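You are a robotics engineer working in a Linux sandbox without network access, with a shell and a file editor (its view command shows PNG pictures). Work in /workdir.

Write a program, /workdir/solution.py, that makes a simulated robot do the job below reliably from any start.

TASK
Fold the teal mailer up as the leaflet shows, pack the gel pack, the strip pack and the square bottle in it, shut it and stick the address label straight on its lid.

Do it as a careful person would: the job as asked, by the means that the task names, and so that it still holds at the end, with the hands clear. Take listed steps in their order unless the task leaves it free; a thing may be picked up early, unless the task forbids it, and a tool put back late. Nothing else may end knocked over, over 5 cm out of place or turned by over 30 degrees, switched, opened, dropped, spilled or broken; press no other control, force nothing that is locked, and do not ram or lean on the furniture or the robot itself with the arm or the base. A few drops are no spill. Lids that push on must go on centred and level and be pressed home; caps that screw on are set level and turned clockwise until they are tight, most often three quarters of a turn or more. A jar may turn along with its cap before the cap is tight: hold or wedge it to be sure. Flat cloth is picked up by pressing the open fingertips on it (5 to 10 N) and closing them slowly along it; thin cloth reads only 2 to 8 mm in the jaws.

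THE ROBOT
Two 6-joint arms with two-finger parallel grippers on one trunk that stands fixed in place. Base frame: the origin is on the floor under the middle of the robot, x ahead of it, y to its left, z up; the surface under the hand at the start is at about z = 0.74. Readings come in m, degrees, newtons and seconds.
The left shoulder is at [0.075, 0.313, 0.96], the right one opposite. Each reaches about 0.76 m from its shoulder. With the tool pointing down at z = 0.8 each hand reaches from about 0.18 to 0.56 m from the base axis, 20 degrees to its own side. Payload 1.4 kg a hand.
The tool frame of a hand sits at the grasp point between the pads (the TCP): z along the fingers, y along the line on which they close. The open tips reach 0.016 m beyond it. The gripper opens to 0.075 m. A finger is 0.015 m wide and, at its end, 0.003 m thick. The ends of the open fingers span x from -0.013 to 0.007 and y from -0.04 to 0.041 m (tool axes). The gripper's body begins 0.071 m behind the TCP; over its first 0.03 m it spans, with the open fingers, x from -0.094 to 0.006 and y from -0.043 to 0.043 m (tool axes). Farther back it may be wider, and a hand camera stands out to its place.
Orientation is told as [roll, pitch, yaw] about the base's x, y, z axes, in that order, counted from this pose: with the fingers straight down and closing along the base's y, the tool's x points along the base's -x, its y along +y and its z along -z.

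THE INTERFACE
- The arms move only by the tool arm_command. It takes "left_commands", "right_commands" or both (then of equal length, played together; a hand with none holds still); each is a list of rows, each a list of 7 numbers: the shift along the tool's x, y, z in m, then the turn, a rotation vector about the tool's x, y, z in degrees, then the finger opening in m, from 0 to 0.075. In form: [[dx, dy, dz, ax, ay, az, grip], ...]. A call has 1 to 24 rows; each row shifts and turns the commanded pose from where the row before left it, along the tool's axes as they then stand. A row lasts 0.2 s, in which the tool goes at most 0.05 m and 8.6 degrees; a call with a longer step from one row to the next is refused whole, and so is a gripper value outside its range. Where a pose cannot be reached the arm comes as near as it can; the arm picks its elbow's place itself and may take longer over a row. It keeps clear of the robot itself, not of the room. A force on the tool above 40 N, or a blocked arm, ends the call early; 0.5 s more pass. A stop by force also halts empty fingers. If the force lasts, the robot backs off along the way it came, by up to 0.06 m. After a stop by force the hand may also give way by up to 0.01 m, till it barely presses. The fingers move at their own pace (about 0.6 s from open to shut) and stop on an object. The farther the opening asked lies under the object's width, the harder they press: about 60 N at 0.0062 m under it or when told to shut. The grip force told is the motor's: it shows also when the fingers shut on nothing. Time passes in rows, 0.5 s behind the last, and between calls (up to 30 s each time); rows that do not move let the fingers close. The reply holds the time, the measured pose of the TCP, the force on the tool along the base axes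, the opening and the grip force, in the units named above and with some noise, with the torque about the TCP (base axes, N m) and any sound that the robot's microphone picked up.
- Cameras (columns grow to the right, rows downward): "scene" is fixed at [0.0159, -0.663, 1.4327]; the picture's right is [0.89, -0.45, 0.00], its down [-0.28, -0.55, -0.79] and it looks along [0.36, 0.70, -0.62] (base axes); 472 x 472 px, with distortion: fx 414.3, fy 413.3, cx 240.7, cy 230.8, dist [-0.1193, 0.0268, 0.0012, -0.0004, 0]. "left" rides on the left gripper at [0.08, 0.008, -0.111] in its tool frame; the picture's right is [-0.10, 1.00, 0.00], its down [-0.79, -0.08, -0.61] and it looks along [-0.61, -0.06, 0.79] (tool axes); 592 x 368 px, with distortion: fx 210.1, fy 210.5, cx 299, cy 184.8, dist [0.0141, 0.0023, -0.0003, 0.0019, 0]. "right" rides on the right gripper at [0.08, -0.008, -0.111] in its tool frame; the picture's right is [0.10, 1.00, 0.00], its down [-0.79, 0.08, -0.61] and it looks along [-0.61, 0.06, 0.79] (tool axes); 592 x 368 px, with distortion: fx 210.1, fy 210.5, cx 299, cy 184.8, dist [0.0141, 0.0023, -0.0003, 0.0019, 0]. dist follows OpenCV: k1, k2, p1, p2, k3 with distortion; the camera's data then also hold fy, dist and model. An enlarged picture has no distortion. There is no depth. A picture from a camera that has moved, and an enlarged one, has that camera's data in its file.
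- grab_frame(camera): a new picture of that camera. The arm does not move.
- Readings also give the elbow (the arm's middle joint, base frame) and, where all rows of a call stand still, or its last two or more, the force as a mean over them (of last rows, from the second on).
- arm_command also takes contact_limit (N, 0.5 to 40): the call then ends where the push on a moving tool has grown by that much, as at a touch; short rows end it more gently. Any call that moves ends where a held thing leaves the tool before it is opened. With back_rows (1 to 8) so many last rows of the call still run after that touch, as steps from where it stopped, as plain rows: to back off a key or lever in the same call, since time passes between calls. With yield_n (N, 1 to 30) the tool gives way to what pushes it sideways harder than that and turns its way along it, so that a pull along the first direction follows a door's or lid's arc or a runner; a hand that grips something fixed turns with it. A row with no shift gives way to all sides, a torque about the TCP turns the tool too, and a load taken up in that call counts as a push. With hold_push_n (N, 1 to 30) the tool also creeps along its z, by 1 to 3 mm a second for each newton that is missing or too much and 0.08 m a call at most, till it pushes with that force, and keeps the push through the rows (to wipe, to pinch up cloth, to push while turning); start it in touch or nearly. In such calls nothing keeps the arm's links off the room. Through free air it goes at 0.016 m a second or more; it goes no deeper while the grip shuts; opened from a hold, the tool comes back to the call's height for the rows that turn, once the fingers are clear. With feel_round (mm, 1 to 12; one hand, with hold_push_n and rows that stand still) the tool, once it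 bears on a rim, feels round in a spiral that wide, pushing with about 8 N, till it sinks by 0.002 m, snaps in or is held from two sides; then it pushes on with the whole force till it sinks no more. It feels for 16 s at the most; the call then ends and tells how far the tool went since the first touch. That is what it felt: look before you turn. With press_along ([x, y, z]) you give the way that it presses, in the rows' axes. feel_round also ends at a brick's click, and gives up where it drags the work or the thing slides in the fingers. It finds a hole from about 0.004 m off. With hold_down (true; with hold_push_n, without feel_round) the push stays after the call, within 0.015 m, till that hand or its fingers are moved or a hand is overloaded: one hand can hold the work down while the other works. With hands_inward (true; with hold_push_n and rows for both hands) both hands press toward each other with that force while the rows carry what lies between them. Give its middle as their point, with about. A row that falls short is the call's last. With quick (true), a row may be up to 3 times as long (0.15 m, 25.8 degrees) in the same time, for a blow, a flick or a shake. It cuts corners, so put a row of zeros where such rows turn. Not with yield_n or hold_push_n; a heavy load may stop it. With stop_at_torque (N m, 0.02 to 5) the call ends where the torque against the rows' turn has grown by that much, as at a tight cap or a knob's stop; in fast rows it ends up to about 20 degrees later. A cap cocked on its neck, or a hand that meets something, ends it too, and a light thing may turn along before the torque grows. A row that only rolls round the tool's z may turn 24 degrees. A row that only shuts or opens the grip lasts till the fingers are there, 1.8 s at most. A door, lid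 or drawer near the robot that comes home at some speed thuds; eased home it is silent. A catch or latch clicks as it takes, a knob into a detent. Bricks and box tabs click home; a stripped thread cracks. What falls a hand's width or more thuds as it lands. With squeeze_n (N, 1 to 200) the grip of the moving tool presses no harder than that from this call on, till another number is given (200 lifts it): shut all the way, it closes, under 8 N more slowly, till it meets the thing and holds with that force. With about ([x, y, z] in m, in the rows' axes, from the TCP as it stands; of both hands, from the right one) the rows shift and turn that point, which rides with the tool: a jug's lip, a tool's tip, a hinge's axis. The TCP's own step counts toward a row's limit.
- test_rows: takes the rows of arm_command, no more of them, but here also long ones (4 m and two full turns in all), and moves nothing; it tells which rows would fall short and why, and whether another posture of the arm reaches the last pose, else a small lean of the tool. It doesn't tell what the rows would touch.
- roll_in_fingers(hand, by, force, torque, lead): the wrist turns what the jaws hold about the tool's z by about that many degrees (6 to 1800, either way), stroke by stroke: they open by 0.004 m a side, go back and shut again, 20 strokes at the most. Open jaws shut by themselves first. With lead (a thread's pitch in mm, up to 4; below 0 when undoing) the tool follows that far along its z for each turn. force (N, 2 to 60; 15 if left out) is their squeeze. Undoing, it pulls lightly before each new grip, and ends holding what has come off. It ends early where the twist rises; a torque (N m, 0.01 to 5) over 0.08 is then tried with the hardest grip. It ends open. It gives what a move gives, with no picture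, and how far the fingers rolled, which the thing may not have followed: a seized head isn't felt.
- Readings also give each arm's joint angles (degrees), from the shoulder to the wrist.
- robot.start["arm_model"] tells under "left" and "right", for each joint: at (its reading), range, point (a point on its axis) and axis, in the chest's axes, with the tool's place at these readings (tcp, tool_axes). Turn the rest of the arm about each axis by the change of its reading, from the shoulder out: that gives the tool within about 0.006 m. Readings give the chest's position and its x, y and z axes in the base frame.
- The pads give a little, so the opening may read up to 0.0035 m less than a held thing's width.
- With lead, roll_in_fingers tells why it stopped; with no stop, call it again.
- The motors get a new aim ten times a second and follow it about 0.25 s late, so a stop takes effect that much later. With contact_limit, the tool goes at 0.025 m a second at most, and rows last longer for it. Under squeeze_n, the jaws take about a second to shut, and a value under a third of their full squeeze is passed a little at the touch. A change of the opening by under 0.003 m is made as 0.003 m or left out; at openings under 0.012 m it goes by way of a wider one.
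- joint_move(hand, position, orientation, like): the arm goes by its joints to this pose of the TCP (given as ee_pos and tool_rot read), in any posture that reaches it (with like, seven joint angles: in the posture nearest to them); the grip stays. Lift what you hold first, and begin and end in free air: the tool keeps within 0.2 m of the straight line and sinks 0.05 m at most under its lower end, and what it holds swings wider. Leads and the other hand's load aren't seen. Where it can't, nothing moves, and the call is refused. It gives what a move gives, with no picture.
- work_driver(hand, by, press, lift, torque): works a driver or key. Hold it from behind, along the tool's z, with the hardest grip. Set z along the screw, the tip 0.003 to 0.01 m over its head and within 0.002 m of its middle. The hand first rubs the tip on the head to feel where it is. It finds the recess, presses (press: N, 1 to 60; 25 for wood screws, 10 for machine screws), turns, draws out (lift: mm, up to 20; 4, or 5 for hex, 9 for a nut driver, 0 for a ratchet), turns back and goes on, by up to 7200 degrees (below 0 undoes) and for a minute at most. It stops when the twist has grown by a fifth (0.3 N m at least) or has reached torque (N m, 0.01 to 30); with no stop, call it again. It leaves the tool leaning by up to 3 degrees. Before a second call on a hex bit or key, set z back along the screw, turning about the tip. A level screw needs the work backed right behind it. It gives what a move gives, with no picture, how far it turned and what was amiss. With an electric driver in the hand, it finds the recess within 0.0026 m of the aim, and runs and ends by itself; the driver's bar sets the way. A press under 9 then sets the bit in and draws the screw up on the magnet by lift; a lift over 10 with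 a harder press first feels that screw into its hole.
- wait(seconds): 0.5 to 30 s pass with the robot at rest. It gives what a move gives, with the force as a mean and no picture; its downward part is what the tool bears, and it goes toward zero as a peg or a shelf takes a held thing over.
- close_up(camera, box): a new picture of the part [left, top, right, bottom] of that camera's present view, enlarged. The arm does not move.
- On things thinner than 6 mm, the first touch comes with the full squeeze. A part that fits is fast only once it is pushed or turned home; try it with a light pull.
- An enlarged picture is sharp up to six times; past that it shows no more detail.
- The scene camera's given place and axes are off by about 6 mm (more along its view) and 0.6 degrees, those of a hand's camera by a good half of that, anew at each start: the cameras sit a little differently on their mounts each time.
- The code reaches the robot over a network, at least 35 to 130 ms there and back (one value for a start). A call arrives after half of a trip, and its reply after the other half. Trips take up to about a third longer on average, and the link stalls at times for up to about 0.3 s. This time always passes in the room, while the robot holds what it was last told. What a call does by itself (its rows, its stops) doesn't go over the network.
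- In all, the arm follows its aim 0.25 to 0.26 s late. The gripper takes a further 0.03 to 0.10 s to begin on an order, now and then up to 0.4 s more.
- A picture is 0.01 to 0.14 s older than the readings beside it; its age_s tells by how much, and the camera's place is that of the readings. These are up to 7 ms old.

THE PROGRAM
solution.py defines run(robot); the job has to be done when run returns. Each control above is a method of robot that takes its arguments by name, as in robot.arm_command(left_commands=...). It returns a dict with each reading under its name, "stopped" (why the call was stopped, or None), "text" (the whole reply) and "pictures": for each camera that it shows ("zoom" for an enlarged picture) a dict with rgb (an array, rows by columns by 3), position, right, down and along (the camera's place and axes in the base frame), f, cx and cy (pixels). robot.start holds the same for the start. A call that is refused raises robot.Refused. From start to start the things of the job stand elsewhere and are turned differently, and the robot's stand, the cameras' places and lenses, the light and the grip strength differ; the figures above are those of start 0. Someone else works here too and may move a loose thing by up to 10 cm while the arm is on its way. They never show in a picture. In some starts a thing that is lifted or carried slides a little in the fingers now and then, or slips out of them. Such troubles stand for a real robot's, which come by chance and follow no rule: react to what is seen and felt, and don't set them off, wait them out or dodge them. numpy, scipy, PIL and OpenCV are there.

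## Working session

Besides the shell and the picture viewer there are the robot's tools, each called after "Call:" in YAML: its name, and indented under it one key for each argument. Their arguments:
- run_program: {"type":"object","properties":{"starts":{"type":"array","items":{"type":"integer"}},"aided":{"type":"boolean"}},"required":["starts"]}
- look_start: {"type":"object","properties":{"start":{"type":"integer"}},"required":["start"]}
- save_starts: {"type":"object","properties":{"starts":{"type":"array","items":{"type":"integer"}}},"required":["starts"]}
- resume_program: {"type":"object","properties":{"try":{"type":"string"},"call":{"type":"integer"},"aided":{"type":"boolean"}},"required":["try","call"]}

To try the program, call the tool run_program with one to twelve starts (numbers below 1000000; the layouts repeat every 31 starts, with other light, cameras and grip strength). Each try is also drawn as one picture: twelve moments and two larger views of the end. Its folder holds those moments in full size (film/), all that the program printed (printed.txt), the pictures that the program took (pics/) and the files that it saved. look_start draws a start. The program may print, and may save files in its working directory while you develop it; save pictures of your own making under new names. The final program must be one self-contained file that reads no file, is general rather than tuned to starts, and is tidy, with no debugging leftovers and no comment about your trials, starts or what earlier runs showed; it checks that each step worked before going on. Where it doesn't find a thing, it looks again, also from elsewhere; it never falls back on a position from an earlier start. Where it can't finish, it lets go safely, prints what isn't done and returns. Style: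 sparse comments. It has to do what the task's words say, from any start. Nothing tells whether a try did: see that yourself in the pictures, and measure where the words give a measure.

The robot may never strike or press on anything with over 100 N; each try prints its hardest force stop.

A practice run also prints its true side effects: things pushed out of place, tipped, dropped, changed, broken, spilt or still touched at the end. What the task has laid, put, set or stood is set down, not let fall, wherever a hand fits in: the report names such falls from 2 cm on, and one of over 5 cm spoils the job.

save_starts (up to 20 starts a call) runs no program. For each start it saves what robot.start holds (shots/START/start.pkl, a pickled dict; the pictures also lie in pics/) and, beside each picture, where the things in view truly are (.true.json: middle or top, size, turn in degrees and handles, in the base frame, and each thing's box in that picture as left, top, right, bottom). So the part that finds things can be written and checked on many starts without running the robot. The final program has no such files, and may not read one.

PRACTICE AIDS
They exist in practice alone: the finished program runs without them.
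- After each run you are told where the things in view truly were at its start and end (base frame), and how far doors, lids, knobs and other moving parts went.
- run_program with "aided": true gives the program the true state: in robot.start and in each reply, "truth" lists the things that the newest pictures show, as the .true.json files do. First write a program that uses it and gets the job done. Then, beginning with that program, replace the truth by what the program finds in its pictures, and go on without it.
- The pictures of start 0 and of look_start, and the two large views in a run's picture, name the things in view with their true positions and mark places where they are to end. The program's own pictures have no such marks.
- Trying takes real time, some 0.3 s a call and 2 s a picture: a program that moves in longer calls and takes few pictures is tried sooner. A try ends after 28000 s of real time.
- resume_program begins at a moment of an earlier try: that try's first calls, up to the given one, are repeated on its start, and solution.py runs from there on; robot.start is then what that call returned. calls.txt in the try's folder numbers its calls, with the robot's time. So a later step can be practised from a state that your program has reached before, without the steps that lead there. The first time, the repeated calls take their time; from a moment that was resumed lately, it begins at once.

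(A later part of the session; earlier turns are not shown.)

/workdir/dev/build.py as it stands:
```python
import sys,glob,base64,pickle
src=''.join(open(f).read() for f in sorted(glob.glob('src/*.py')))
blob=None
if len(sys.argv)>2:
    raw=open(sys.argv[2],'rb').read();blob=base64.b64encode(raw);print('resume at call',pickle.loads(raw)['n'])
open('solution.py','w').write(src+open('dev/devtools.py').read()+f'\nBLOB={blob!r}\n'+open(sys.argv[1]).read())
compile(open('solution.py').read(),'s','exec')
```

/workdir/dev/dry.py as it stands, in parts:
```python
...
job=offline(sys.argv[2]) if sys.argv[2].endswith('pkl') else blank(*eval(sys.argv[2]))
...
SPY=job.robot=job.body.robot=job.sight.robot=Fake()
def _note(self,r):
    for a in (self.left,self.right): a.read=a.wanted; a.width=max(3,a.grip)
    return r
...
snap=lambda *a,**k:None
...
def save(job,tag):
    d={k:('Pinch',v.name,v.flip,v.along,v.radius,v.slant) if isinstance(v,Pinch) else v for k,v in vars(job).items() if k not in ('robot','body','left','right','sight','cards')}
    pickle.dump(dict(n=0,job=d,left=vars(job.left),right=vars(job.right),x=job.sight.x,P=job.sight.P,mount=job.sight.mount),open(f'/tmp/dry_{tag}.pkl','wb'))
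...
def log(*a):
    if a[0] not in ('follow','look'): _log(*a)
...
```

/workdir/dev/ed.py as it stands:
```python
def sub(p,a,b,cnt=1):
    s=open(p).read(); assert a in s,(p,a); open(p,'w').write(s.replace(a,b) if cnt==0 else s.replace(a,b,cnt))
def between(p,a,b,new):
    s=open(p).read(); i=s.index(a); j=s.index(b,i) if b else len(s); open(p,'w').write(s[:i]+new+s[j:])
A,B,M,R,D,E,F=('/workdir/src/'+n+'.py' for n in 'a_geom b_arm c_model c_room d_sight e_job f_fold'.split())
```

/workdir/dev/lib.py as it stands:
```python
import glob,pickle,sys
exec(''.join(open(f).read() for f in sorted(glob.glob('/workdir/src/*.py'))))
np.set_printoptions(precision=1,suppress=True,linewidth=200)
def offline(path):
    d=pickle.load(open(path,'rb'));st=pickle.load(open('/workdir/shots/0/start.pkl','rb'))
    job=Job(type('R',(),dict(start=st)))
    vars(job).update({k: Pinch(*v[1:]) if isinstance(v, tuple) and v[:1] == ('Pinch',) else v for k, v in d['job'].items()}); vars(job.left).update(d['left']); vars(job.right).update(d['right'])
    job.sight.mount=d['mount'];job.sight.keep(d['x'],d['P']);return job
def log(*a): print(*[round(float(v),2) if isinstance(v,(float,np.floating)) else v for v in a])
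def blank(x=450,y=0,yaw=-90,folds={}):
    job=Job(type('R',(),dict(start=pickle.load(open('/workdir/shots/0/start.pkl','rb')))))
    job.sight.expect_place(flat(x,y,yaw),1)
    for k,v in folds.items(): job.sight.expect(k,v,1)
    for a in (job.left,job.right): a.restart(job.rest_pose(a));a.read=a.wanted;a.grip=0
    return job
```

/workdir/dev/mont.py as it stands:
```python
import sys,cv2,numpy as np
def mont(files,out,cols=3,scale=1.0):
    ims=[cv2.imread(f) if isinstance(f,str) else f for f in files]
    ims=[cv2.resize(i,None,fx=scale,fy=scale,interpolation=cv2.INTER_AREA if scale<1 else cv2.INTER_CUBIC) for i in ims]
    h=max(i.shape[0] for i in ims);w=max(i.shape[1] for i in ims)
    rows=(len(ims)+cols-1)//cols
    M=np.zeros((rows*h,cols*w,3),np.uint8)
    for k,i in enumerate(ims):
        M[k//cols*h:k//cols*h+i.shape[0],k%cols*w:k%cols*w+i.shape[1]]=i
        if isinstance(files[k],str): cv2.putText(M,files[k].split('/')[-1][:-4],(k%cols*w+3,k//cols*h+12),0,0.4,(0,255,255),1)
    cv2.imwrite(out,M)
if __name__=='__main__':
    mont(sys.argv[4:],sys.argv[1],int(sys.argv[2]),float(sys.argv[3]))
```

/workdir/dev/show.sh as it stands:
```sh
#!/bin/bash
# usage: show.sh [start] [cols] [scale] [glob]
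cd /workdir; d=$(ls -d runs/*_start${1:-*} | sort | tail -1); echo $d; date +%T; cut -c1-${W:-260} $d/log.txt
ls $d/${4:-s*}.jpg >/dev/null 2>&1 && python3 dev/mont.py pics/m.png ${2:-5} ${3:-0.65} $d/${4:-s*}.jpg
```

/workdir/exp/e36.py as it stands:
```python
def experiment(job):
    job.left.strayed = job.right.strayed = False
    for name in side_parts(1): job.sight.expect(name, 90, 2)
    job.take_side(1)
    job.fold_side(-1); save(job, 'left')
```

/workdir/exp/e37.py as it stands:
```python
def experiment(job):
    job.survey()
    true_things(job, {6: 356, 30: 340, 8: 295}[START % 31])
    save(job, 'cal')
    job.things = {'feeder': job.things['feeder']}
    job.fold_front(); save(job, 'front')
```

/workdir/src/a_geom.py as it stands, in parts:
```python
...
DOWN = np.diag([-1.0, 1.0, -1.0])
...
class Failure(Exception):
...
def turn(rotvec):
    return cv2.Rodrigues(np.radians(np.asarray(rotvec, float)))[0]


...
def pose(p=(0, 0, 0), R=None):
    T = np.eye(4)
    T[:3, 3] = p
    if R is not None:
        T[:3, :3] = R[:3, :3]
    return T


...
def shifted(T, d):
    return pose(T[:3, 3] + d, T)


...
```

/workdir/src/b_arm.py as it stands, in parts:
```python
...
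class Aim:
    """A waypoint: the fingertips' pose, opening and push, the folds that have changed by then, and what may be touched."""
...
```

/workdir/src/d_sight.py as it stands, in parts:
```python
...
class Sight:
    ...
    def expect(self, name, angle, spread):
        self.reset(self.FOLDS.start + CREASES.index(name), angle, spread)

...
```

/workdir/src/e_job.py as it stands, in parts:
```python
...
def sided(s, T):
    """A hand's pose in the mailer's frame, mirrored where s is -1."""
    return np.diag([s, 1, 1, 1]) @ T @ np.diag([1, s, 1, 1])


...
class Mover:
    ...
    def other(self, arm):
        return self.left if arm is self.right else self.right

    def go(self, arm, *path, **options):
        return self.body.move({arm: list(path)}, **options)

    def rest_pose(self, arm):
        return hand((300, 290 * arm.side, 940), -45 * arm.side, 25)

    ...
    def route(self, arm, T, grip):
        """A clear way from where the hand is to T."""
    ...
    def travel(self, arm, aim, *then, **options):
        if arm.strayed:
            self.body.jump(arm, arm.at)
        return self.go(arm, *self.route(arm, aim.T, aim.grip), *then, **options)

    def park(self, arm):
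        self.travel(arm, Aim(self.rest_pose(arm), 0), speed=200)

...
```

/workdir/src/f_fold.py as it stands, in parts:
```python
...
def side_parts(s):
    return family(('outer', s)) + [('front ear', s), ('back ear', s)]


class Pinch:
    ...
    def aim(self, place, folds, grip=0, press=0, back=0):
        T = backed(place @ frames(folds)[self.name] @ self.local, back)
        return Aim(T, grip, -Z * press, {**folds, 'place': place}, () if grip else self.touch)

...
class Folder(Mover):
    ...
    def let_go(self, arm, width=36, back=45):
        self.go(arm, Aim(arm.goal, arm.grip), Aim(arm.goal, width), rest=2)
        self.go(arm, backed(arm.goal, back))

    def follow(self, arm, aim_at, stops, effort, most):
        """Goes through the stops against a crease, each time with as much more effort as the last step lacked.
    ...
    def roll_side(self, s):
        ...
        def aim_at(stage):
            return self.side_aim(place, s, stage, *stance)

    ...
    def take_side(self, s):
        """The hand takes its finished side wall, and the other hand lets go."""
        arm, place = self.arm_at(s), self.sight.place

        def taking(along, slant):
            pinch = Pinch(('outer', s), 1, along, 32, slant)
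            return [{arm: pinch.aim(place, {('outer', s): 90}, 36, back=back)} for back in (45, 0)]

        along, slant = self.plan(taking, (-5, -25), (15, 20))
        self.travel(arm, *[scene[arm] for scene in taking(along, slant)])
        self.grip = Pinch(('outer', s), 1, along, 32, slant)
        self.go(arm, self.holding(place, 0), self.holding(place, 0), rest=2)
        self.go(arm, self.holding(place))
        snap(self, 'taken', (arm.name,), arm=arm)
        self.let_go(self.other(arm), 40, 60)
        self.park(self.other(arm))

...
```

```bash
cd /workdir; W=170 dev/show.sh 6 7 0.45 | grep -Ev "follow (150|[5-9]0)"; python3 dev/build.py exp/e37.py
```

```text
runs/058_start6
00:13:32
[1] plan taking [-15. -23.] [61. 72. 98. 10.  4. 50.] 0.25 
[5] taken [0.415, 0.037, 0.741] -83.0 t0 feR=90 tR=81 iR=100 oR=90 beL=-1 lid=3 front=88 back=88 | r at [ 95.6 -17.8  32.2] goal [ 95.  -15.   33.5] F [  0.3   0.4 -12.5]
[8] plan working [ 36. 441.  27. -94.] [13. 14. 81.  2.  2. 28.] 2.4 0r.finger:wR=2 1r.finger:wR=2 2r.finger:wR=2 3l.casing:wL=2 3r.finger:wR=2
[10]    ! arm_command stopped in row 7 (right hand): the arm was blocked; the commanded pose []
[12] look 0.03 err [162.7  30.9  -0. ] -28.6 wL=13(-13) tR=82(+8) iR=98(-8) oR=90(+0) feR=90(+0) lid=-2(+4) back=90(-3) front=88(-3) beR=90(+0)
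[12] SAVED held-1
[12] plan sweeping [ 38.  -4. 173.  22. 169.] [ 26.  11. 110.  29.  11.  12.] 0.15 
[22] ear [0.376, 0.011, 0.744] -82.0 t3 wL=45 feR=90 tR=75 iR=105 oR=90 beL=-1 front=88 lid=-118 flap=24 back=91 | l at [-92.2  42.7  31.1] goal [-67.3 -31.9  22. ] F [ 8
[25] ear [0.405, 0.07, 0.779] -84.0 t14 wL=17 feR=90 tR=75 iR=105 oR=90 beL=-1 front=88 oL=1 lid=-140 | l at [-150.2   52.2   71.2] goal [-147.3  -31.2   61.1] F [ -9.  -
[25] plan sweeping [ 39.  -0. 180.  -2. 145.] [ 11.   9. 221.   5.   6.  -1.] 1.47 4l.casing:wL=5 4l.arms=-1
[31]    ! arm_command  ['left hand out of reach, approached as far as the arm can: row 2 (row 2: the arm would meet the other arm; short by 0.012 m and 4.0 degrees)']
[34] ear [0.43, 0.027, 0.777] -94.0 t14 wL=-5 feR=90 tR=76 iR=104 oR=90 beL=13 front=88 oL=-4 tL=-2 lid=-135 | l at [-91.9 102.9  59.5] goal [-67.3  31.   22. ] F [11.3  
[37] ear [0.432, 0.085, 0.787] -96.0 t12 wL=3 feR=90 tR=60 iR=119 oR=90 beL=5 oL=-2 front=88 tL=-2 lid=-140 | l at [-150.7   98.2   61.8] goal [-147.2   17.5   60.7] F [-
[38] SAVED ears-1
[38] plan pushing [ 70.   0.  15. 130.] [  7.  70. 121.  50.  16.  27.] 0.0 
[42] pushed [0.376, -0.003, 0.779] -74.0 t20 wL=12 feR=90 tR=59 iR=121 oR=90 beL=4 front=88 oL=-2 lid=-140 tL=-2 | l at [-86.3   9.3  73.9] goal [-70. -57.  38.] F [ 5.7 
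[44] left [0.352, 0.012, 0.784] -68.0 t24 wL=16 feR=90 tR=59 iR=120 oR=90 beL=1 front=88 oL=-2 lid=-140 tL=-2 | l at [-102.7  -27.2   87.6] goal [-70. -80.  85.] F [  5.4
[44] plan rolling [-6. 30.] [ 33.  36. 116.  13.   2.  25.] 0.38 2l.finger:flap=2
[48] lifted [0.372, 0.054, 0.749] -78.0 t18 wL=36 feR=90 tR=50 iR=123 oR=90 beR=90 beL=1 front=88 lid=-94 flap=27 | l at [-164.1    6.5   78.4] goal [-234.    -5.6   12. 
[51] under [0.365, 0.04, 0.744] -75.0 t16 wL=33 feR=90 tR=50 iR=124 oR=90 beR=90 beL=1 front=88 lid=-90 back=81 | l at [-152.4   -4.1   75.7] goal [-205.    -5.6   10. ] 
[52] follow 20 -68.57 0.5 l at [-151.3   -5.6   85.1] goal [-196.    -5.6   30. ] F [ -5.9   1.  -14. ] w 2.2
[53] follow 30 -47.28 0.5 l at [-136.5    4.4   95.3] goal [-164.    -5.6   50. ] F [  0.6   4.3 -15.3] w 2.2
[54] follow 40 -2.31 0.5 l at [-144.6   -6.2   58. ] goal [-147.3   -5.6   58. ] F [ 0.   0.1 -0.6] w 39.7
[56] roll50 [0.393, 0.028, 0.749] -94.0 t11 feR=90 tR=58 iR=121 oR=90 beL=1 beR=90 wL=17 | 
[58] roll60 [0.393, 0.028, 0.749] -94.0 t11 feR=90 tR=59 iR=121 oR=90 beL=1 beR=90 wL=17 front=88 | 
[60] roll70 [0.393, 0.028, 0.749] -94.0 t11 feR=90 tR=59 iR=121 oR=90 beL=1 beR=90 wL=17 back=81 | 
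[62] roll80 [0.394, 0.028, 0.749] -94.0 t11 feR=90 tR=59 iR=121 oR=90 beL=1 beR=90 wL=17 back=81 | 
[64] roll90 [0.394, 0.028, 0.749] -94.0 t11 feR=90 tR=59 iR=121 oR=90 beL=1 beR=90 wL=17 back=81 | 
[65] follow 100 0.23 0.54 l at [-90.6  -8.1  24. ] goal [-91.   -5.6  24. ] F [-0.2  1.1 -1.8] w 24.3
[66] roll100 [0.394, 0.028, 0.749] -94.0 t11 feR=90 tR=59 iR=121 oR=90 beL=1 beR=90 wL=17 feL=-30 | 
[67] follow 110 -0.55 0.5 l at [-93.2  -7.5  21.5] goal [-93.   -5.6  22. ] F [-0.1  1.8 -3.9] w 20.3
[68] roll110 [0.394, 0.028, 0.749] -94.0 t11 feR=90 tR=59 iR=120 oR=90 beL=1 beR=90 wL=17 feL=-30 | 
[70] shut [0.394, 0.028, 0.749] -94.0 t11 feR=90 tR=59 iR=120 oR=90 beL=1 beR=90 wL=17 feL=-30 | l at [-95.2  -6.1  21.4] goal [-95.   -5.6  22. ] F [ 0.1  1.1 -2.4] w 0.
[73] clicks 0
[75] pressed [0.394, 0.027, 0.749] -94.0 t11 feR=90 tR=59 iR=120 oR=90 beL=1 beR=90 wL=17 front=88 | l at [-96.    0.3  80.4] goal [-94.5  -0.   81. ] F [-0.1 -0.9  2.5] 
[75] SAVED left
[75] real 219.45 cpu 8.47
```

View /workdir/pics/m.png

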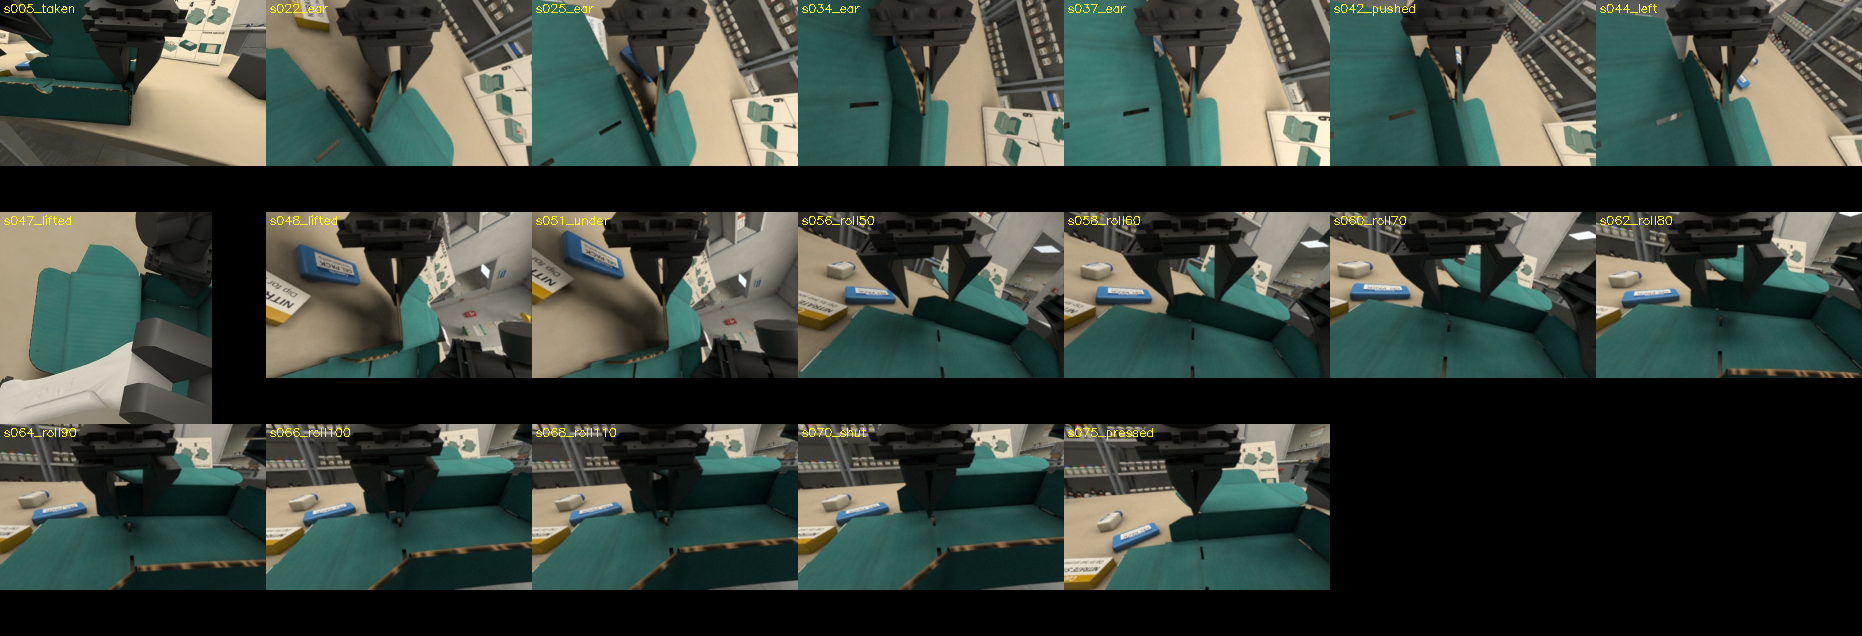

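```bash
cd /workdir; python3 - <<'E'
exec(open('dev/ed.py').read())
sub(F,"self.let_go(self.other(arm), 40, 60)","self.let_go(self.other(arm), 40, 85)")
sub(E,"        self.travel(arm, Aim(self.rest_pose(arm), 0), speed=200)","        self.travel(arm, Aim(self.rest_pose(arm), arm.grip), speed=200)")
sub(E,"""        return self.go(arm, *self.route(arm, aim.T, aim.grip), *then, **options)""","""        return self.go(arm, *self.route(arm, aim.T, aim.grip), *then, **options)""")
E
python3 dev/build.py exp/e36.py runs/057_start6/state_right.pkl
```

```text
resume at call 151
```

Call:
resume_program:
  try: "057_start6"
  call: 151
  aided: true

```text
start 6: the program ran to its end; ended at 348 s after 74 calls; force stops 0; side effects: wj mailer right side is still touched; wj mailer right inner is still touched; wj mailer left inner is still touched; picture: runs/059_start6/film.png
truly, at the start (base frame, m): teal mailer middle [0.43, -0.059, 0.741], turned -93.0 degrees; gel pack middle [0.517, 0.254, 0.748], turned 119.0 degrees; teal mailer inside top [0.434, -0.059, 0.743], turned -93.0 degrees; strip pack middle [0.413, 0.264, 0.748], turned 61.0 degrees; square bottle middle [0.606, 0.359, 0.755], turned 9.0 degrees; address label middle [0.503, -0.371, 0.815], turned -95.0 degrees; teal mailer right front ear middle [0.343, -0.173, 0.741], turned to -0.0 degrees (shut 90.0, open 0.0); teal mailer front wall middle [0.348, -0.055, 0.741], turned to -0.0 degrees (shut 90.0, open 0.0); teal mailer right outer wall middle [0.424, -0.186, 0.741], turned to -0.0 degrees (shut 90.0, open 0.0); teal mailer right wall top middle [0.422, -0.218, 0.741], turned to 0.0 degrees (shut 90.0, open 0.0); teal mailer right inner wall middle [0.421, -0.25, 0.741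], turned to 0.0 degrees (shut 90.0, open 0.0); teal mailer left front ear middle [0.354, 0.064, 0.741], turned to -0.0 degrees (shut 90.0, open 0.0); teal mailer right back ear middle [0.506, -0.181, 0.741], turned to 0.0 degrees (shut 90.0, open 0.0); teal mailer back wall middle [0.513, -0.063, 0.741], turned to -0.0 degrees (shut 90.0, open 0.0); teal mailer left outer wall middle [0.436, 0.069, 0.741], turned to -0.0 degrees (shut 90.0, open 0.0); teal mailer left wall top middle [0.438, 0.101, 0.741], turned to 0.0 degrees (shut 90.0, open 0.0)
truly, at the end (base frame, m): teal mailer middle [0.436, 0.023, 0.741], turned -93.0 degrees; gel pack middle [0.518, 0.255, 0.748], turned 120.0 degrees; teal mailer inside top [0.44, 0.023, 0.743], turned -93.0 degrees; strip pack middle [0.442, 0.304, 0.748], turned 81.0 degrees; square bottle middle [0.606, 0.359, 0.755], turned 9.0 degrees; address label middle [0.503, -0.371, 0.815], turned -95.0 degrees; teal mailer right front ear middle [0.4, -0.07, 0.769], turned to 89.8 degrees (shut 90.0, open 0.0); teal mailer right wall top middle [0.431, -0.071, 0.8], turned to 80.5 degrees (shut 90.0, open 0.0); teal mailer right inner wall middle [0.431, -0.069, 0.772], turned to 99.9 degrees (shut 90.0, open 0.0); teal mailer right outer wall middle [0.431, -0.075, 0.771], turned to 90.3 degrees (shut 90.0, open 0.0); teal mailer left inner wall middle [0.443, 0.135, 0.805], turned to 46.1 degrees (shut 90.0, open 0.0); teal mailer right back ear middle [0.462, -0.074, 0.77], turned to 89.8 degrees (shut 90.0, open 0.0); teal mailer left wall top middle [0.444, 0.16, 0.787], turned to 55.4 degrees (shut 90.0, open 0.0); teal mailer left front ear middle [0.412, 0.12, 0.769], turned to 88.8 degrees (shut 90.0, open 0.0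); teal mailer left lid wing middle [0.502, 0.127, 0.852], turned to -1.0 degrees (shut 90.0, open 0.0); teal mailer left outer wall middle [0.443, 0.141, 0.763], turned to 46.4 degrees (shut 90.0, open 0.0)
truly, parts that move: teal mailer right front ear turns from 90 (shut) to 0 (open) degrees: -0 at the start, -0 to 89.8 on the way, 89.8 at the end; teal mailer front wall turns from 90 (shut) to 0 (open) degrees: -0 at the start, -0 to 89.8 on the way, 89.8 at the end; teal mailer right outer wall turns from 90 (shut) to 0 (open) degrees: -0 at the start, -0 to 90.3 on the way, 90.3 at the end; teal mailer right wall top turns from 90 (shut) to 0 (open) degrees: 0 at the start, 0 to 80.7 on the way, 80.5 at the end; teal mailer right inner wall turns from 90 (shut) to 0 (open) degrees: 0 at the start, 0 to 99.9 on the way, 99.9 at the end; teal mailer left front ear turns from 90 (shut) to 0 (open) degrees: -0 at the start, -30.5 to 159.8 on the way, 88.8 at the end; teal mailer right back ear turns from 90 (shut) to 0 (open) degrees: 0 at the start, 0 to 89.8 on the way, 89.8 at the end; teal mailer back wall turns from 90 (shut) to 0 (open) degrees: -0 at the start, -0 to 88.2 on the way, 88.2 at the end
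```

```bash
cd /workdir; W=170 dev/show.sh 6 7 0.45 | grep -Ev "follow (150|[5-9]0)"; python3 dev/build.py exp/e37.py
```

```text
runs/059_start6
00:17:27
[1] plan taking [-15. -23.] [61. 72. 98. 10.  4. 50.] 0.25 
[5] taken [0.415, 0.037, 0.741] -83.0 t0 feR=90 tR=81 iR=100 oR=90 beL=-1 lid=3 front=88 back=88 | r at [ 94.9 -17.4  32.1] goal [ 95.  -15.   33.5] F [  0.2   0.5 -13. ]
[8] plan working [ 36. 441.  27. -94.] [13. 14. 81.  2.  2. 28.] 2.4 0r.finger:wR=2 1r.finger:wR=2 2r.finger:wR=2 3l.casing:wL=2 3r.finger:wR=2
[12] look 0.62 err [ 1.6  4.1 -0. ] -0.2 tR=80(+9) iR=100(-10) oR=90(-1) feR=90(+0) back=88(-2) front=88(-3) feL=-30(+31) beR=90(+0)
[12] SAVED held-1
[12] plan sweeping [ 28.   0. 160.   0. 150.] [ 12.  32. 101.  30.  13.  43.] 0.0 
[22] ear [0.436, 0.025, 0.741] -93.0 t0 feL=160 feR=90 tR=80 iR=100 oR=90 beR=90 oL=1 front=88 beL=-1 | l at [-70.  -30.3  23.1] goal [-67.3 -31.9  22. ] F [ 2.9 -1.6 -2.
[25] ear [0.436, 0.025, 0.741] -93.0 t0 feR=90 tR=80 iR=100 oR=90 beR=90 feL=94 oL=1 front=88 iL=1 | l at [-138.2  -37.7   67.9] goal [-138.   -35.9   66.1] F [-0.9 -0.8 
[25] plan sweeping [ 38.   0. 181.  -1. 140.] [ 11.  12. 219.   9.   5.  49.] 0.08 
[34] ear [0.436, 0.026, 0.741] -93.0 t0 feR=90 beL=146 tR=80 iR=100 oR=90 feL=94 beR=90 oL=1 back=88 wL=-1 | l at [-68.1  31.6  23.1] goal [-67.3  31.3  22. ] F [ 2.2  2.
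[37] ear [0.436, 0.025, 0.741] -93.0 t0 feR=90 tR=80 iR=100 oR=90 beR=90 beL=85 wL=-1 oL=1 iL=1 | l at [-145.7   12.1   58.1] goal [-146.3   17.2   61.3] F [-1.2 -0.4  1.
[38] SAVED ears-1
[38] plan pushing [ 70.   0.  15. 130.] [  6.  70. 120.  50.  16.  28.] 0.0 
[41] pushed [0.437, 0.025, 0.742] -93.0 t0 feR=90 tR=80 iR=100 oR=90 feL=94 beR=90 front=90 beL=85 | l at [-68.5 -53.6  41.5] goal [-70. -57.  38.] F [ 0.5  2.  -0.6] w 0
[43] left [0.437, 0.025, 0.741] -94.0 t0 feR=90 tR=80 iR=100 oR=90 beR=90 feL=94 front=90 back=88 beL=85 | l at [-68.2 -81.   87.4] goal [-70. -80.  85.] F [-0.4  0.1  0.
[43] plan rolling [-4. 29.] [ 34.  36. 118.  10.   2.  25.] 0.78 2l.finger:flap=2 3l.finger:lid=2
[47] lifted [0.434, 0.023, 0.771] -93.0 t1 feR=90 tR=80 iR=100 oR=90 iL=1 beR=90 front=90 oL=1 | l at [-234.7   -4.3   13.3] goal [-234.    -4.3   12. ] F [ 0.5  0.4 -0.4
[50] under [0.436, 0.023, 0.742] -93.0 t0 feR=90 tR=80 iL=4 iR=100 oR=90 beR=90 tL=5 oL=9 front=90 | l at [-207.3   -4.9    7.5] goal [-205.    -4.3   10. ] F [1.1 0.1 0.
[51] follow 20 3.49 1.71 l at [-200.9   -1.5   28.4] goal [-196.    -4.3   30. ] F [ 2.8 -0.1 -0.1] w 0.0
[52] follow 30 -0.17 1.68 l at [-163.9   -2.4   50.2] goal [-164.    -4.3   50. ] F [ 2. -0. -1.] w 0.0
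[53] follow 40 -3.97 1.04 l at [-144.8   -1.9   61.4] goal [-147.3   -4.3   58. ] F [ 1.6  0.4 -1.3] w 39.8
[55] roll50 [0.436, 0.023, 0.742] -93.0 t0 feR=90 tR=80 iR=100 oR=90 tL=17 iL=6 beR=90 oL=86 feL=94 beL=89 | 
[57] roll60 [0.436, 0.023, 0.741] -93.0 t0 feR=90 tR=80 iR=100 oR=90 tL=35 iL=12 oL=90 beR=90 feL=94 beL=90 | 
[59] roll70 [0.436, 0.023, 0.741] -93.0 t0 tL=70 feR=90 tR=80 iR=100 oR=90 iL=12 oL=90 feL=94 beR=90 beL=90 | 
[61] roll80 [0.436, 0.023, 0.741] -93.0 t0 tL=93 feR=90 tR=80 iL=13 iR=100 oR=90 oL=90 feL=94 beL=90 beR=90 | 
[63] roll90 [0.436, 0.023, 0.741] -93.0 t0 tL=98 feR=90 iL=29 tR=80 oL=89 iR=100 oR=90 feL=93 beL=89 beR=90 | 
[64] follow 100 4.52 4.51 l at [-85.4  -5.3  25.6] goal [-91.   -4.3  24. ] F [-1.   0.9 -5.1] w 23.8
[65] roll100 [0.436, 0.023, 0.741] -93.0 t0 iL=59 feR=90 oL=89 feL=90 tL=98 tR=80 iR=100 oR=90 beL=89 beR=90 | 
[66] follow 110 4.93 5.19 l at [-88.5  -4.6  24.5] goal [-93.   -4.3  22. ] F [-0.8  2.2 -8.8] w 21.1
[67] roll110 [0.436, 0.023, 0.741] -93.0 t0 iL=64 oL=89 feR=90 feL=90 tL=96 tR=80 iR=100 oR=90 beL=89 beR=90 | 
[69] shut [0.436, 0.023, 0.741] -93.0 t0 iL=90 oL=90 feR=90 feL=90 tL=78 tR=80 iR=100 oR=90 beL=90 beR=90 | l at [-89.9  -3.8  25.5] goal [-95.   -4.3  22. ] F [-1.4  1.8
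[72] clicks 0
[74] pressed [0.436, 0.023, 0.741] -93.0 t0 feR=90 tR=80 iR=100 oR=90 iL=46 beR=90 tL=55 feL=89 wL=-1 oL=46 | l at [-95.7  -1.7  80.2] goal [-94.5  -0.   81. ] F [-0.5 -0
[74] SAVED left
[74] real 176.52 cpu 6.93
```

```bash
cd /workdir; tail -9 runs/059_start6/log.txt | cut -c1-230; python3 dev/mont.py pics/m.png 3 0.9 runs/059_start6/s06[5-9]*.jpg runs/059_start6/s07*.jpg
```

```text
[64] follow 100 4.52 4.51 l at [-85.4  -5.3  25.6] goal [-91.   -4.3  24. ] F [-1.   0.9 -5.1] w 23.8
[65] roll100 [0.436, 0.023, 0.741] -93.0 t0 iL=59 feR=90 oL=89 feL=90 tL=98 tR=80 iR=100 oR=90 beL=89 beR=90 | 
[66] follow 110 4.93 5.19 l at [-88.5  -4.6  24.5] goal [-93.   -4.3  22. ] F [-0.8  2.2 -8.8] w 21.1
[67] roll110 [0.436, 0.023, 0.741] -93.0 t0 iL=64 oL=89 feR=90 feL=90 tL=96 tR=80 iR=100 oR=90 beL=89 beR=90 | 
[69] shut [0.436, 0.023, 0.741] -93.0 t0 iL=90 oL=90 feR=90 feL=90 tL=78 tR=80 iR=100 oR=90 beL=90 beR=90 | l at [-89.9  -3.8  25.5] goal [-95.   -4.3  22. ] F [-1.4  1.8 -2.8] w 15.7
[72] clicks 0
[74] pressed [0.436, 0.023, 0.741] -93.0 t0 feR=90 tR=80 iR=100 oR=90 iL=46 beR=90 tL=55 feL=89 wL=-1 oL=46 | l at [-95.7  -1.7  80.2] goal [-94.5  -0.   81. ] F [-0.5 -0.3  2.3] w 0.0
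[74] SAVED left
[74] real 176.52 cpu 6.93
```

View /workdir/pics/m.png

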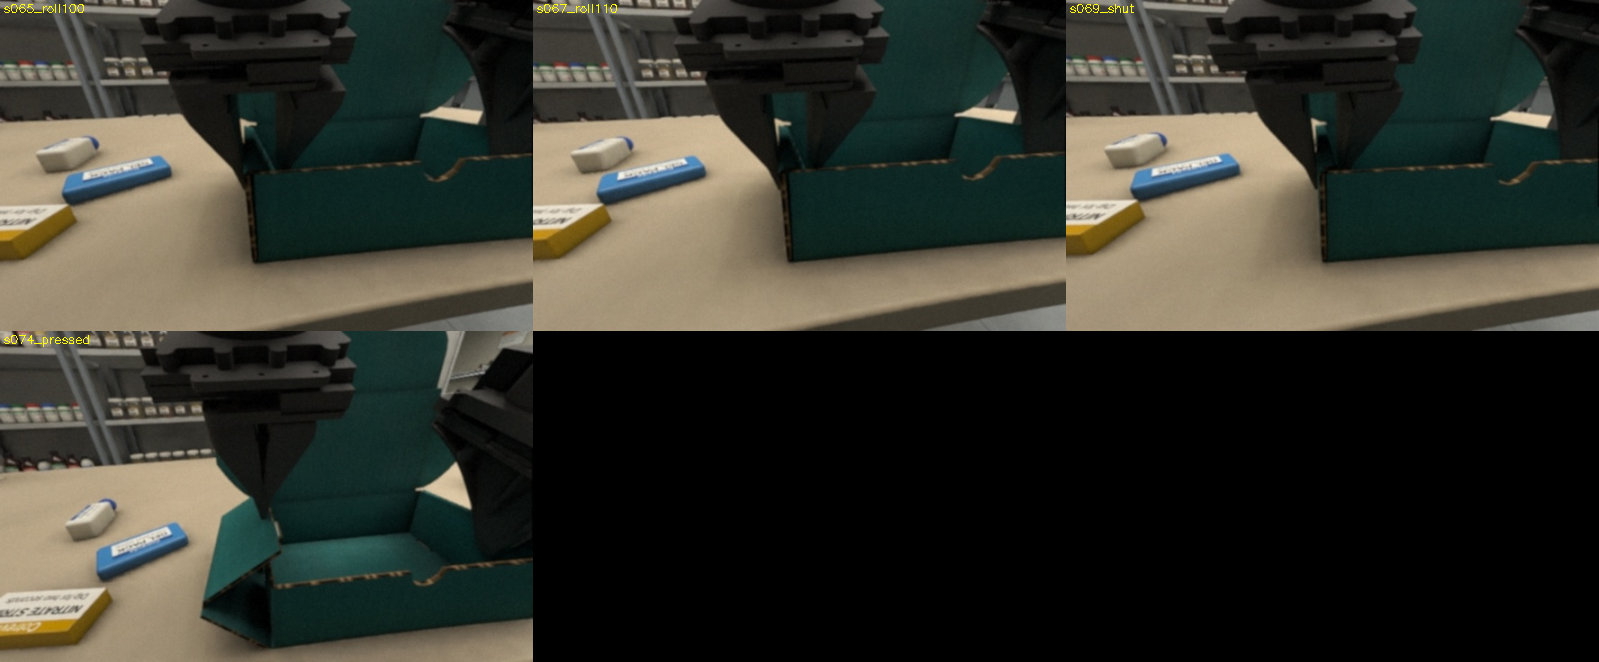

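```bash
cd /workdir; python3 - <<'E'
exec(open('dev/ed.py').read())
between(F,"    ROLL = np.array","    def side_aim","""    ROLL = np.array([(234, 12, 38, 0, 0, 0), (205, 10, 42, 0, 8, 4), (196, 30, 42, 0, 16, 12), (164, 50, 36, 0, 35, 25),
                     (130, 68, 30, 40, 58, 25), (100, 74, 24, 62, 88, 20), (76, 73, 22, 62, 90, 60),
                     (52, 68, 20, 62, 90, 85), (54, 48, 12, 55, 90, 110), (62, 30, 4, 44, 90, 135),
                     (70, 19, 0, 35, 90, 150), (87, 30, 0, 16, 90, 178)], float)

""")
between(F,"        effort = 1\n        for stage in range(20, 111, 10):","    def side_work","""        for first in (20, 30, 30):
            effort = self.follow(arm, aim_at, range(first, 81, 10), 1.5, 8)
            self.follow(arm, aim_at, (90, 100), effort, 3.5)
            snap(self, 'rolled', (arm.name,), arm=arm)
            if self.latch_side(arm, s, aim_at(100).T, aim_at(110).T, stance[1]):
                return
            self.travel(arm, Aim(shifted(aim_at(20).T, Z * 20), 0))
        raise Failure('a side wall does not click home')

    def latch_side(self, arm, s, low, high, pitch):
        \"\"\"Squeezes the double wall, rising so that its tabs ride over the floor, and presses them into their slots.\"\"\"
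        clicks = self.body.clicks
        for _ in range(3):
            self.go(arm, Aim(low, 35))
            self.go(arm, Aim(high, 14), speed=14)
            self.go(arm, Aim(high, 0), rest=3)
            snap(self, 'shut', (arm.name,), arm=arm)
            if arm.width < 10.5:
                break
        for name in side_parts(s):
            self.sight.expect(name, 90, 2)
        top = self.sight.place @ sided(s, pose((94.5, 0, 61), turn(X * pitch) @ turn(Z * 90) @ DOWN))
        self.go(arm, Aim(high, 36), rest=2)
        self.go(arm, Aim(shifted(top, Z * 16), 36), Aim(shifted(top, Z * 16), 0), rest=2)
        self.go(arm, Aim(top, 0, -Z * 6), speed=60, rest=2)
        log('clicks', self.body.clicks - clicks)
        self.go(arm, shifted(top, Z * 20))
        snap(self, 'pressed', (arm.name,), arm=arm)
        return self.body.clicks > clicks

""")
open('exp/e38.py','w').write('''def experiment(job):
    job.roll_side(-1); save(job, 'left')
''')
E
python3 dev/dry.py exp/e38.py runs/059_start6/state_ears-1.pkl 2>&1 | tail -3; python3 dev/build.py exp/e38.py runs/059_start6/state_ears-1.pkl
```

```text
  File "<string>", line 2, in experiment
  File "<string>", line 1210, in roll_side
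Failure: a side wall does not click home
resume at call 189
```

Call:
resume_program:
  try: "059_start6"
  call: 189
  aided: true

```text
start 6: the program ran to its end; ended at 344 s after 27 calls; force stops 1, the hardest at 40 N; side effects: wj mailer right side is still touched; wj mailer right inner is still touched; picture: runs/060_start6/film.png
truly, at the start (base frame, m): teal mailer middle [0.43, -0.059, 0.741], turned -93.0 degrees; gel pack middle [0.517, 0.254, 0.748], turned 119.0 degrees; teal mailer inside top [0.434, -0.059, 0.743], turned -93.0 degrees; strip pack middle [0.413, 0.264, 0.748], turned 61.0 degrees; square bottle middle [0.606, 0.359, 0.755], turned 9.0 degrees; address label middle [0.503, -0.371, 0.815], turned -95.0 degrees; teal mailer right front ear middle [0.343, -0.173, 0.741], turned to -0.0 degrees (shut 90.0, open 0.0); teal mailer front wall middle [0.348, -0.055, 0.741], turned to -0.0 degrees (shut 90.0, open 0.0); teal mailer right outer wall middle [0.424, -0.186, 0.741], turned to -0.0 degrees (shut 90.0, open 0.0); teal mailer right wall top middle [0.422, -0.218, 0.741], turned to 0.0 degrees (shut 90.0, open 0.0); teal mailer right inner wall middle [0.421, -0.25, 0.741], turned to 0.0 degrees (shut 90.0, open 0.0); teal mailer left front ear middle [0.354, 0.064, 0.741], turned to -0.0 degrees (shut 90.0, open 0.0); teal mailer right back ear middle [0.506, -0.181, 0.741], turned to 0.0 degrees (shut 90.0, open 0.0); teal mailer back wall middle [0.513, -0.063, 0.741], turned to -0.0 degrees (shut 90.0, open 0.0); teal mailer left outer wall middle [0.436, 0.069, 0.741], turned to -0.0 degrees (shut 90.0, open 0.0); teal mailer left wall top middle [0.438, 0.101, 0.741], turned to 0.0 degrees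 (shut 90.0, open 0.0)
truly, at the end (base frame, m): teal mailer middle [0.435, 0.023, 0.742], turned -93.0 degrees; gel pack middle [0.516, 0.255, 0.748], turned 120.0 degrees; teal mailer inside top [0.439, 0.023, 0.743], turned -93.0 degrees; strip pack middle [0.442, 0.304, 0.748], turned 81.0 degrees; square bottle middle [0.606, 0.359, 0.755], turned 9.0 degrees; address label middle [0.503, -0.371, 0.815], turned -95.0 degrees; teal mailer right front ear middle [0.399, -0.07, 0.77], turned to 89.5 degrees (shut 90.0, open 0.0); teal mailer right wall top middle [0.43, -0.072, 0.8], turned to 80.3 degrees (shut 90.0, open 0.0); teal mailer right inner wall middle [0.43, -0.069, 0.772], turned to 100.1 degrees (shut 90.0, open 0.0); teal mailer right outer wall middle [0.43, -0.075, 0.771], turned to 90.0 degrees (shut 90.0, open 0.0); teal mailer left wall top middle [0.44, 0.118, 0.8], turned to 79.5 degrees (shut 90.0, open 0.0); teal mailer right back ear middle [0.461, -0.074, 0.77], turned to 89.5 degrees (shut 90.0, open 0.0); teal mailer left inner wall middle [0.44, 0.114, 0.772], turned to 99.7 degrees (shut 90.0, open 0.0); teal mailer left outer wall middle [0.44, 0.121, 0.771], turned to 89.6 degrees (shut 90.0, open 0.0); teal mailer left front ear middle [0.409, 0.12, 0.77], turned to 89.5 degrees (shut 90.0, open 0.0); teal mailer left lid wing middle [0.498, 0.128, 0.853], turned to -1.0 degrees (shut 90.0, open 0.0)
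truly, parts that move: teal mailer right front ear turns from 90 (shut) to 0 (open) degrees: -0 at the start, -0 to 90 on the way, 89.5 at the end; teal mailer front wall turns from 90 (shut) to 0 (open) degrees: -0 at the start, -0 to 88.4 on the way, 88.4 at the end; teal mailer right outer wall turns from 90 (shut) to 0 (open) degrees: -0 at the start, -0 to 90.4 on the way, 90 at the end; teal mailer right wall top turns from 90 (shut) to 0 (open) degrees: 0 at the start, 0 to 81 on the way, 80.3 at the end; teal mailer right inner wall turns from 90 (shut) to 0 (open) degrees: 0 at the start, 0 to 100.1 on the way, 100.1 at the end; teal mailer left front ear turns from 90 (shut) to 0 (open) degrees: -0 at the start, -30.5 to 159.8 on the way, 89.5 at the end; teal mailer right back ear turns from 90 (shut) to 0 (open) degrees: 0 at the start, 0 to 90 on the way, 89.5 at the end; teal mailer back wall turns from 90 (shut) to 0 (open) degrees: -0 at the start, -0 to 88.2 on the way, 88.2 at the end
```

```bash
cd /workdir; sed -i 's/^def _note(self,r):/def _note(self,r):\n    self.clicks+=1/' dev/dry.py; W=230 dev/show.sh 6 7 0.45 | grep -Ev "follow (150|[5-7]0)"; python3 dev/build.py exp/e37.py
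```

```text
runs/060_start6
00:21:47
[1] plan rolling [-5. 34.] [ 34.  36. 111.  18.   5.  29.] 0.01 
[5] lifted [0.434, 0.021, 0.771] -93.0 t1 feR=90 tR=80 iR=100 oR=90 iL=1 beR=90 front=88 oL=1 | l at [-234.6   -6.2   11.8] goal [-234.    -4.8   12. ] F [-0.2 -0.5 -0.4] w 0.0
[8] under [0.435, 0.021, 0.742] -93.0 t0 feR=90 tR=80 iL=4 iR=100 oR=90 beR=90 tL=4 oL=9 front=88 | l at [-206.7   -6.1    7.4] goal [-205.    -4.8   10. ] F [ 0.8 -0.   0.6] w 0.0
[15] follow 80 -0.78 2.85 l at [-79.8  -8.   41.5] goal [-80.9  -4.8  42.3] F [-0.1  1.  -4.8] w 55.4
[17] follow 100 2.09 3.5 l at [-80.4  -7.3  18.7] goal [-87.5  -4.8  19. ] F [-1.6  0.3 -2.9] w 34.6
[18] rolled [0.435, 0.021, 0.741] -93.0 t0 feL=92 iL=52 feR=90 oL=89 tR=80 iR=100 tL=98 oR=90 beL=89 beR=90 | l at [-80.4  -7.3  18.7] goal [-87.5  -4.8  19. ] F [-1.6  0.3 -2.9] w 34.6
[20]    ! arm_command stopped in row 5 (left hand): the held thing left the tool; the comman []
[22] shut [0.435, 0.025, 0.742] -93.0 t0 iL=105 oL=90 feR=90 feL=90 tL=75 tR=81 iR=100 oR=90 beL=90 beR=90 | l at [-95.2  -5.6  26.9] goal [-95.   -4.8  30. ] F [-0.9 -1.5  3.3] w 8.6
[25]    ! arm_command stopped in row 3 (left hand): the force on the tool passed its limit a ['heard: click, click']
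[25] clicks 2
[27] pressed [0.435, 0.023, 0.742] -93.0 t0 feR=90 tR=80 iR=100 oR=90 tL=80 beR=90 iL=100 oL=90 feL=90 wL=-1 | l at [-92.6  -1.5  78. ] goal [-94.5  -0.   81. ] F [-0.4 -1.6  3.7] w 0.0
[27] SAVED left
[27] real 60.18 cpu 1.4
```

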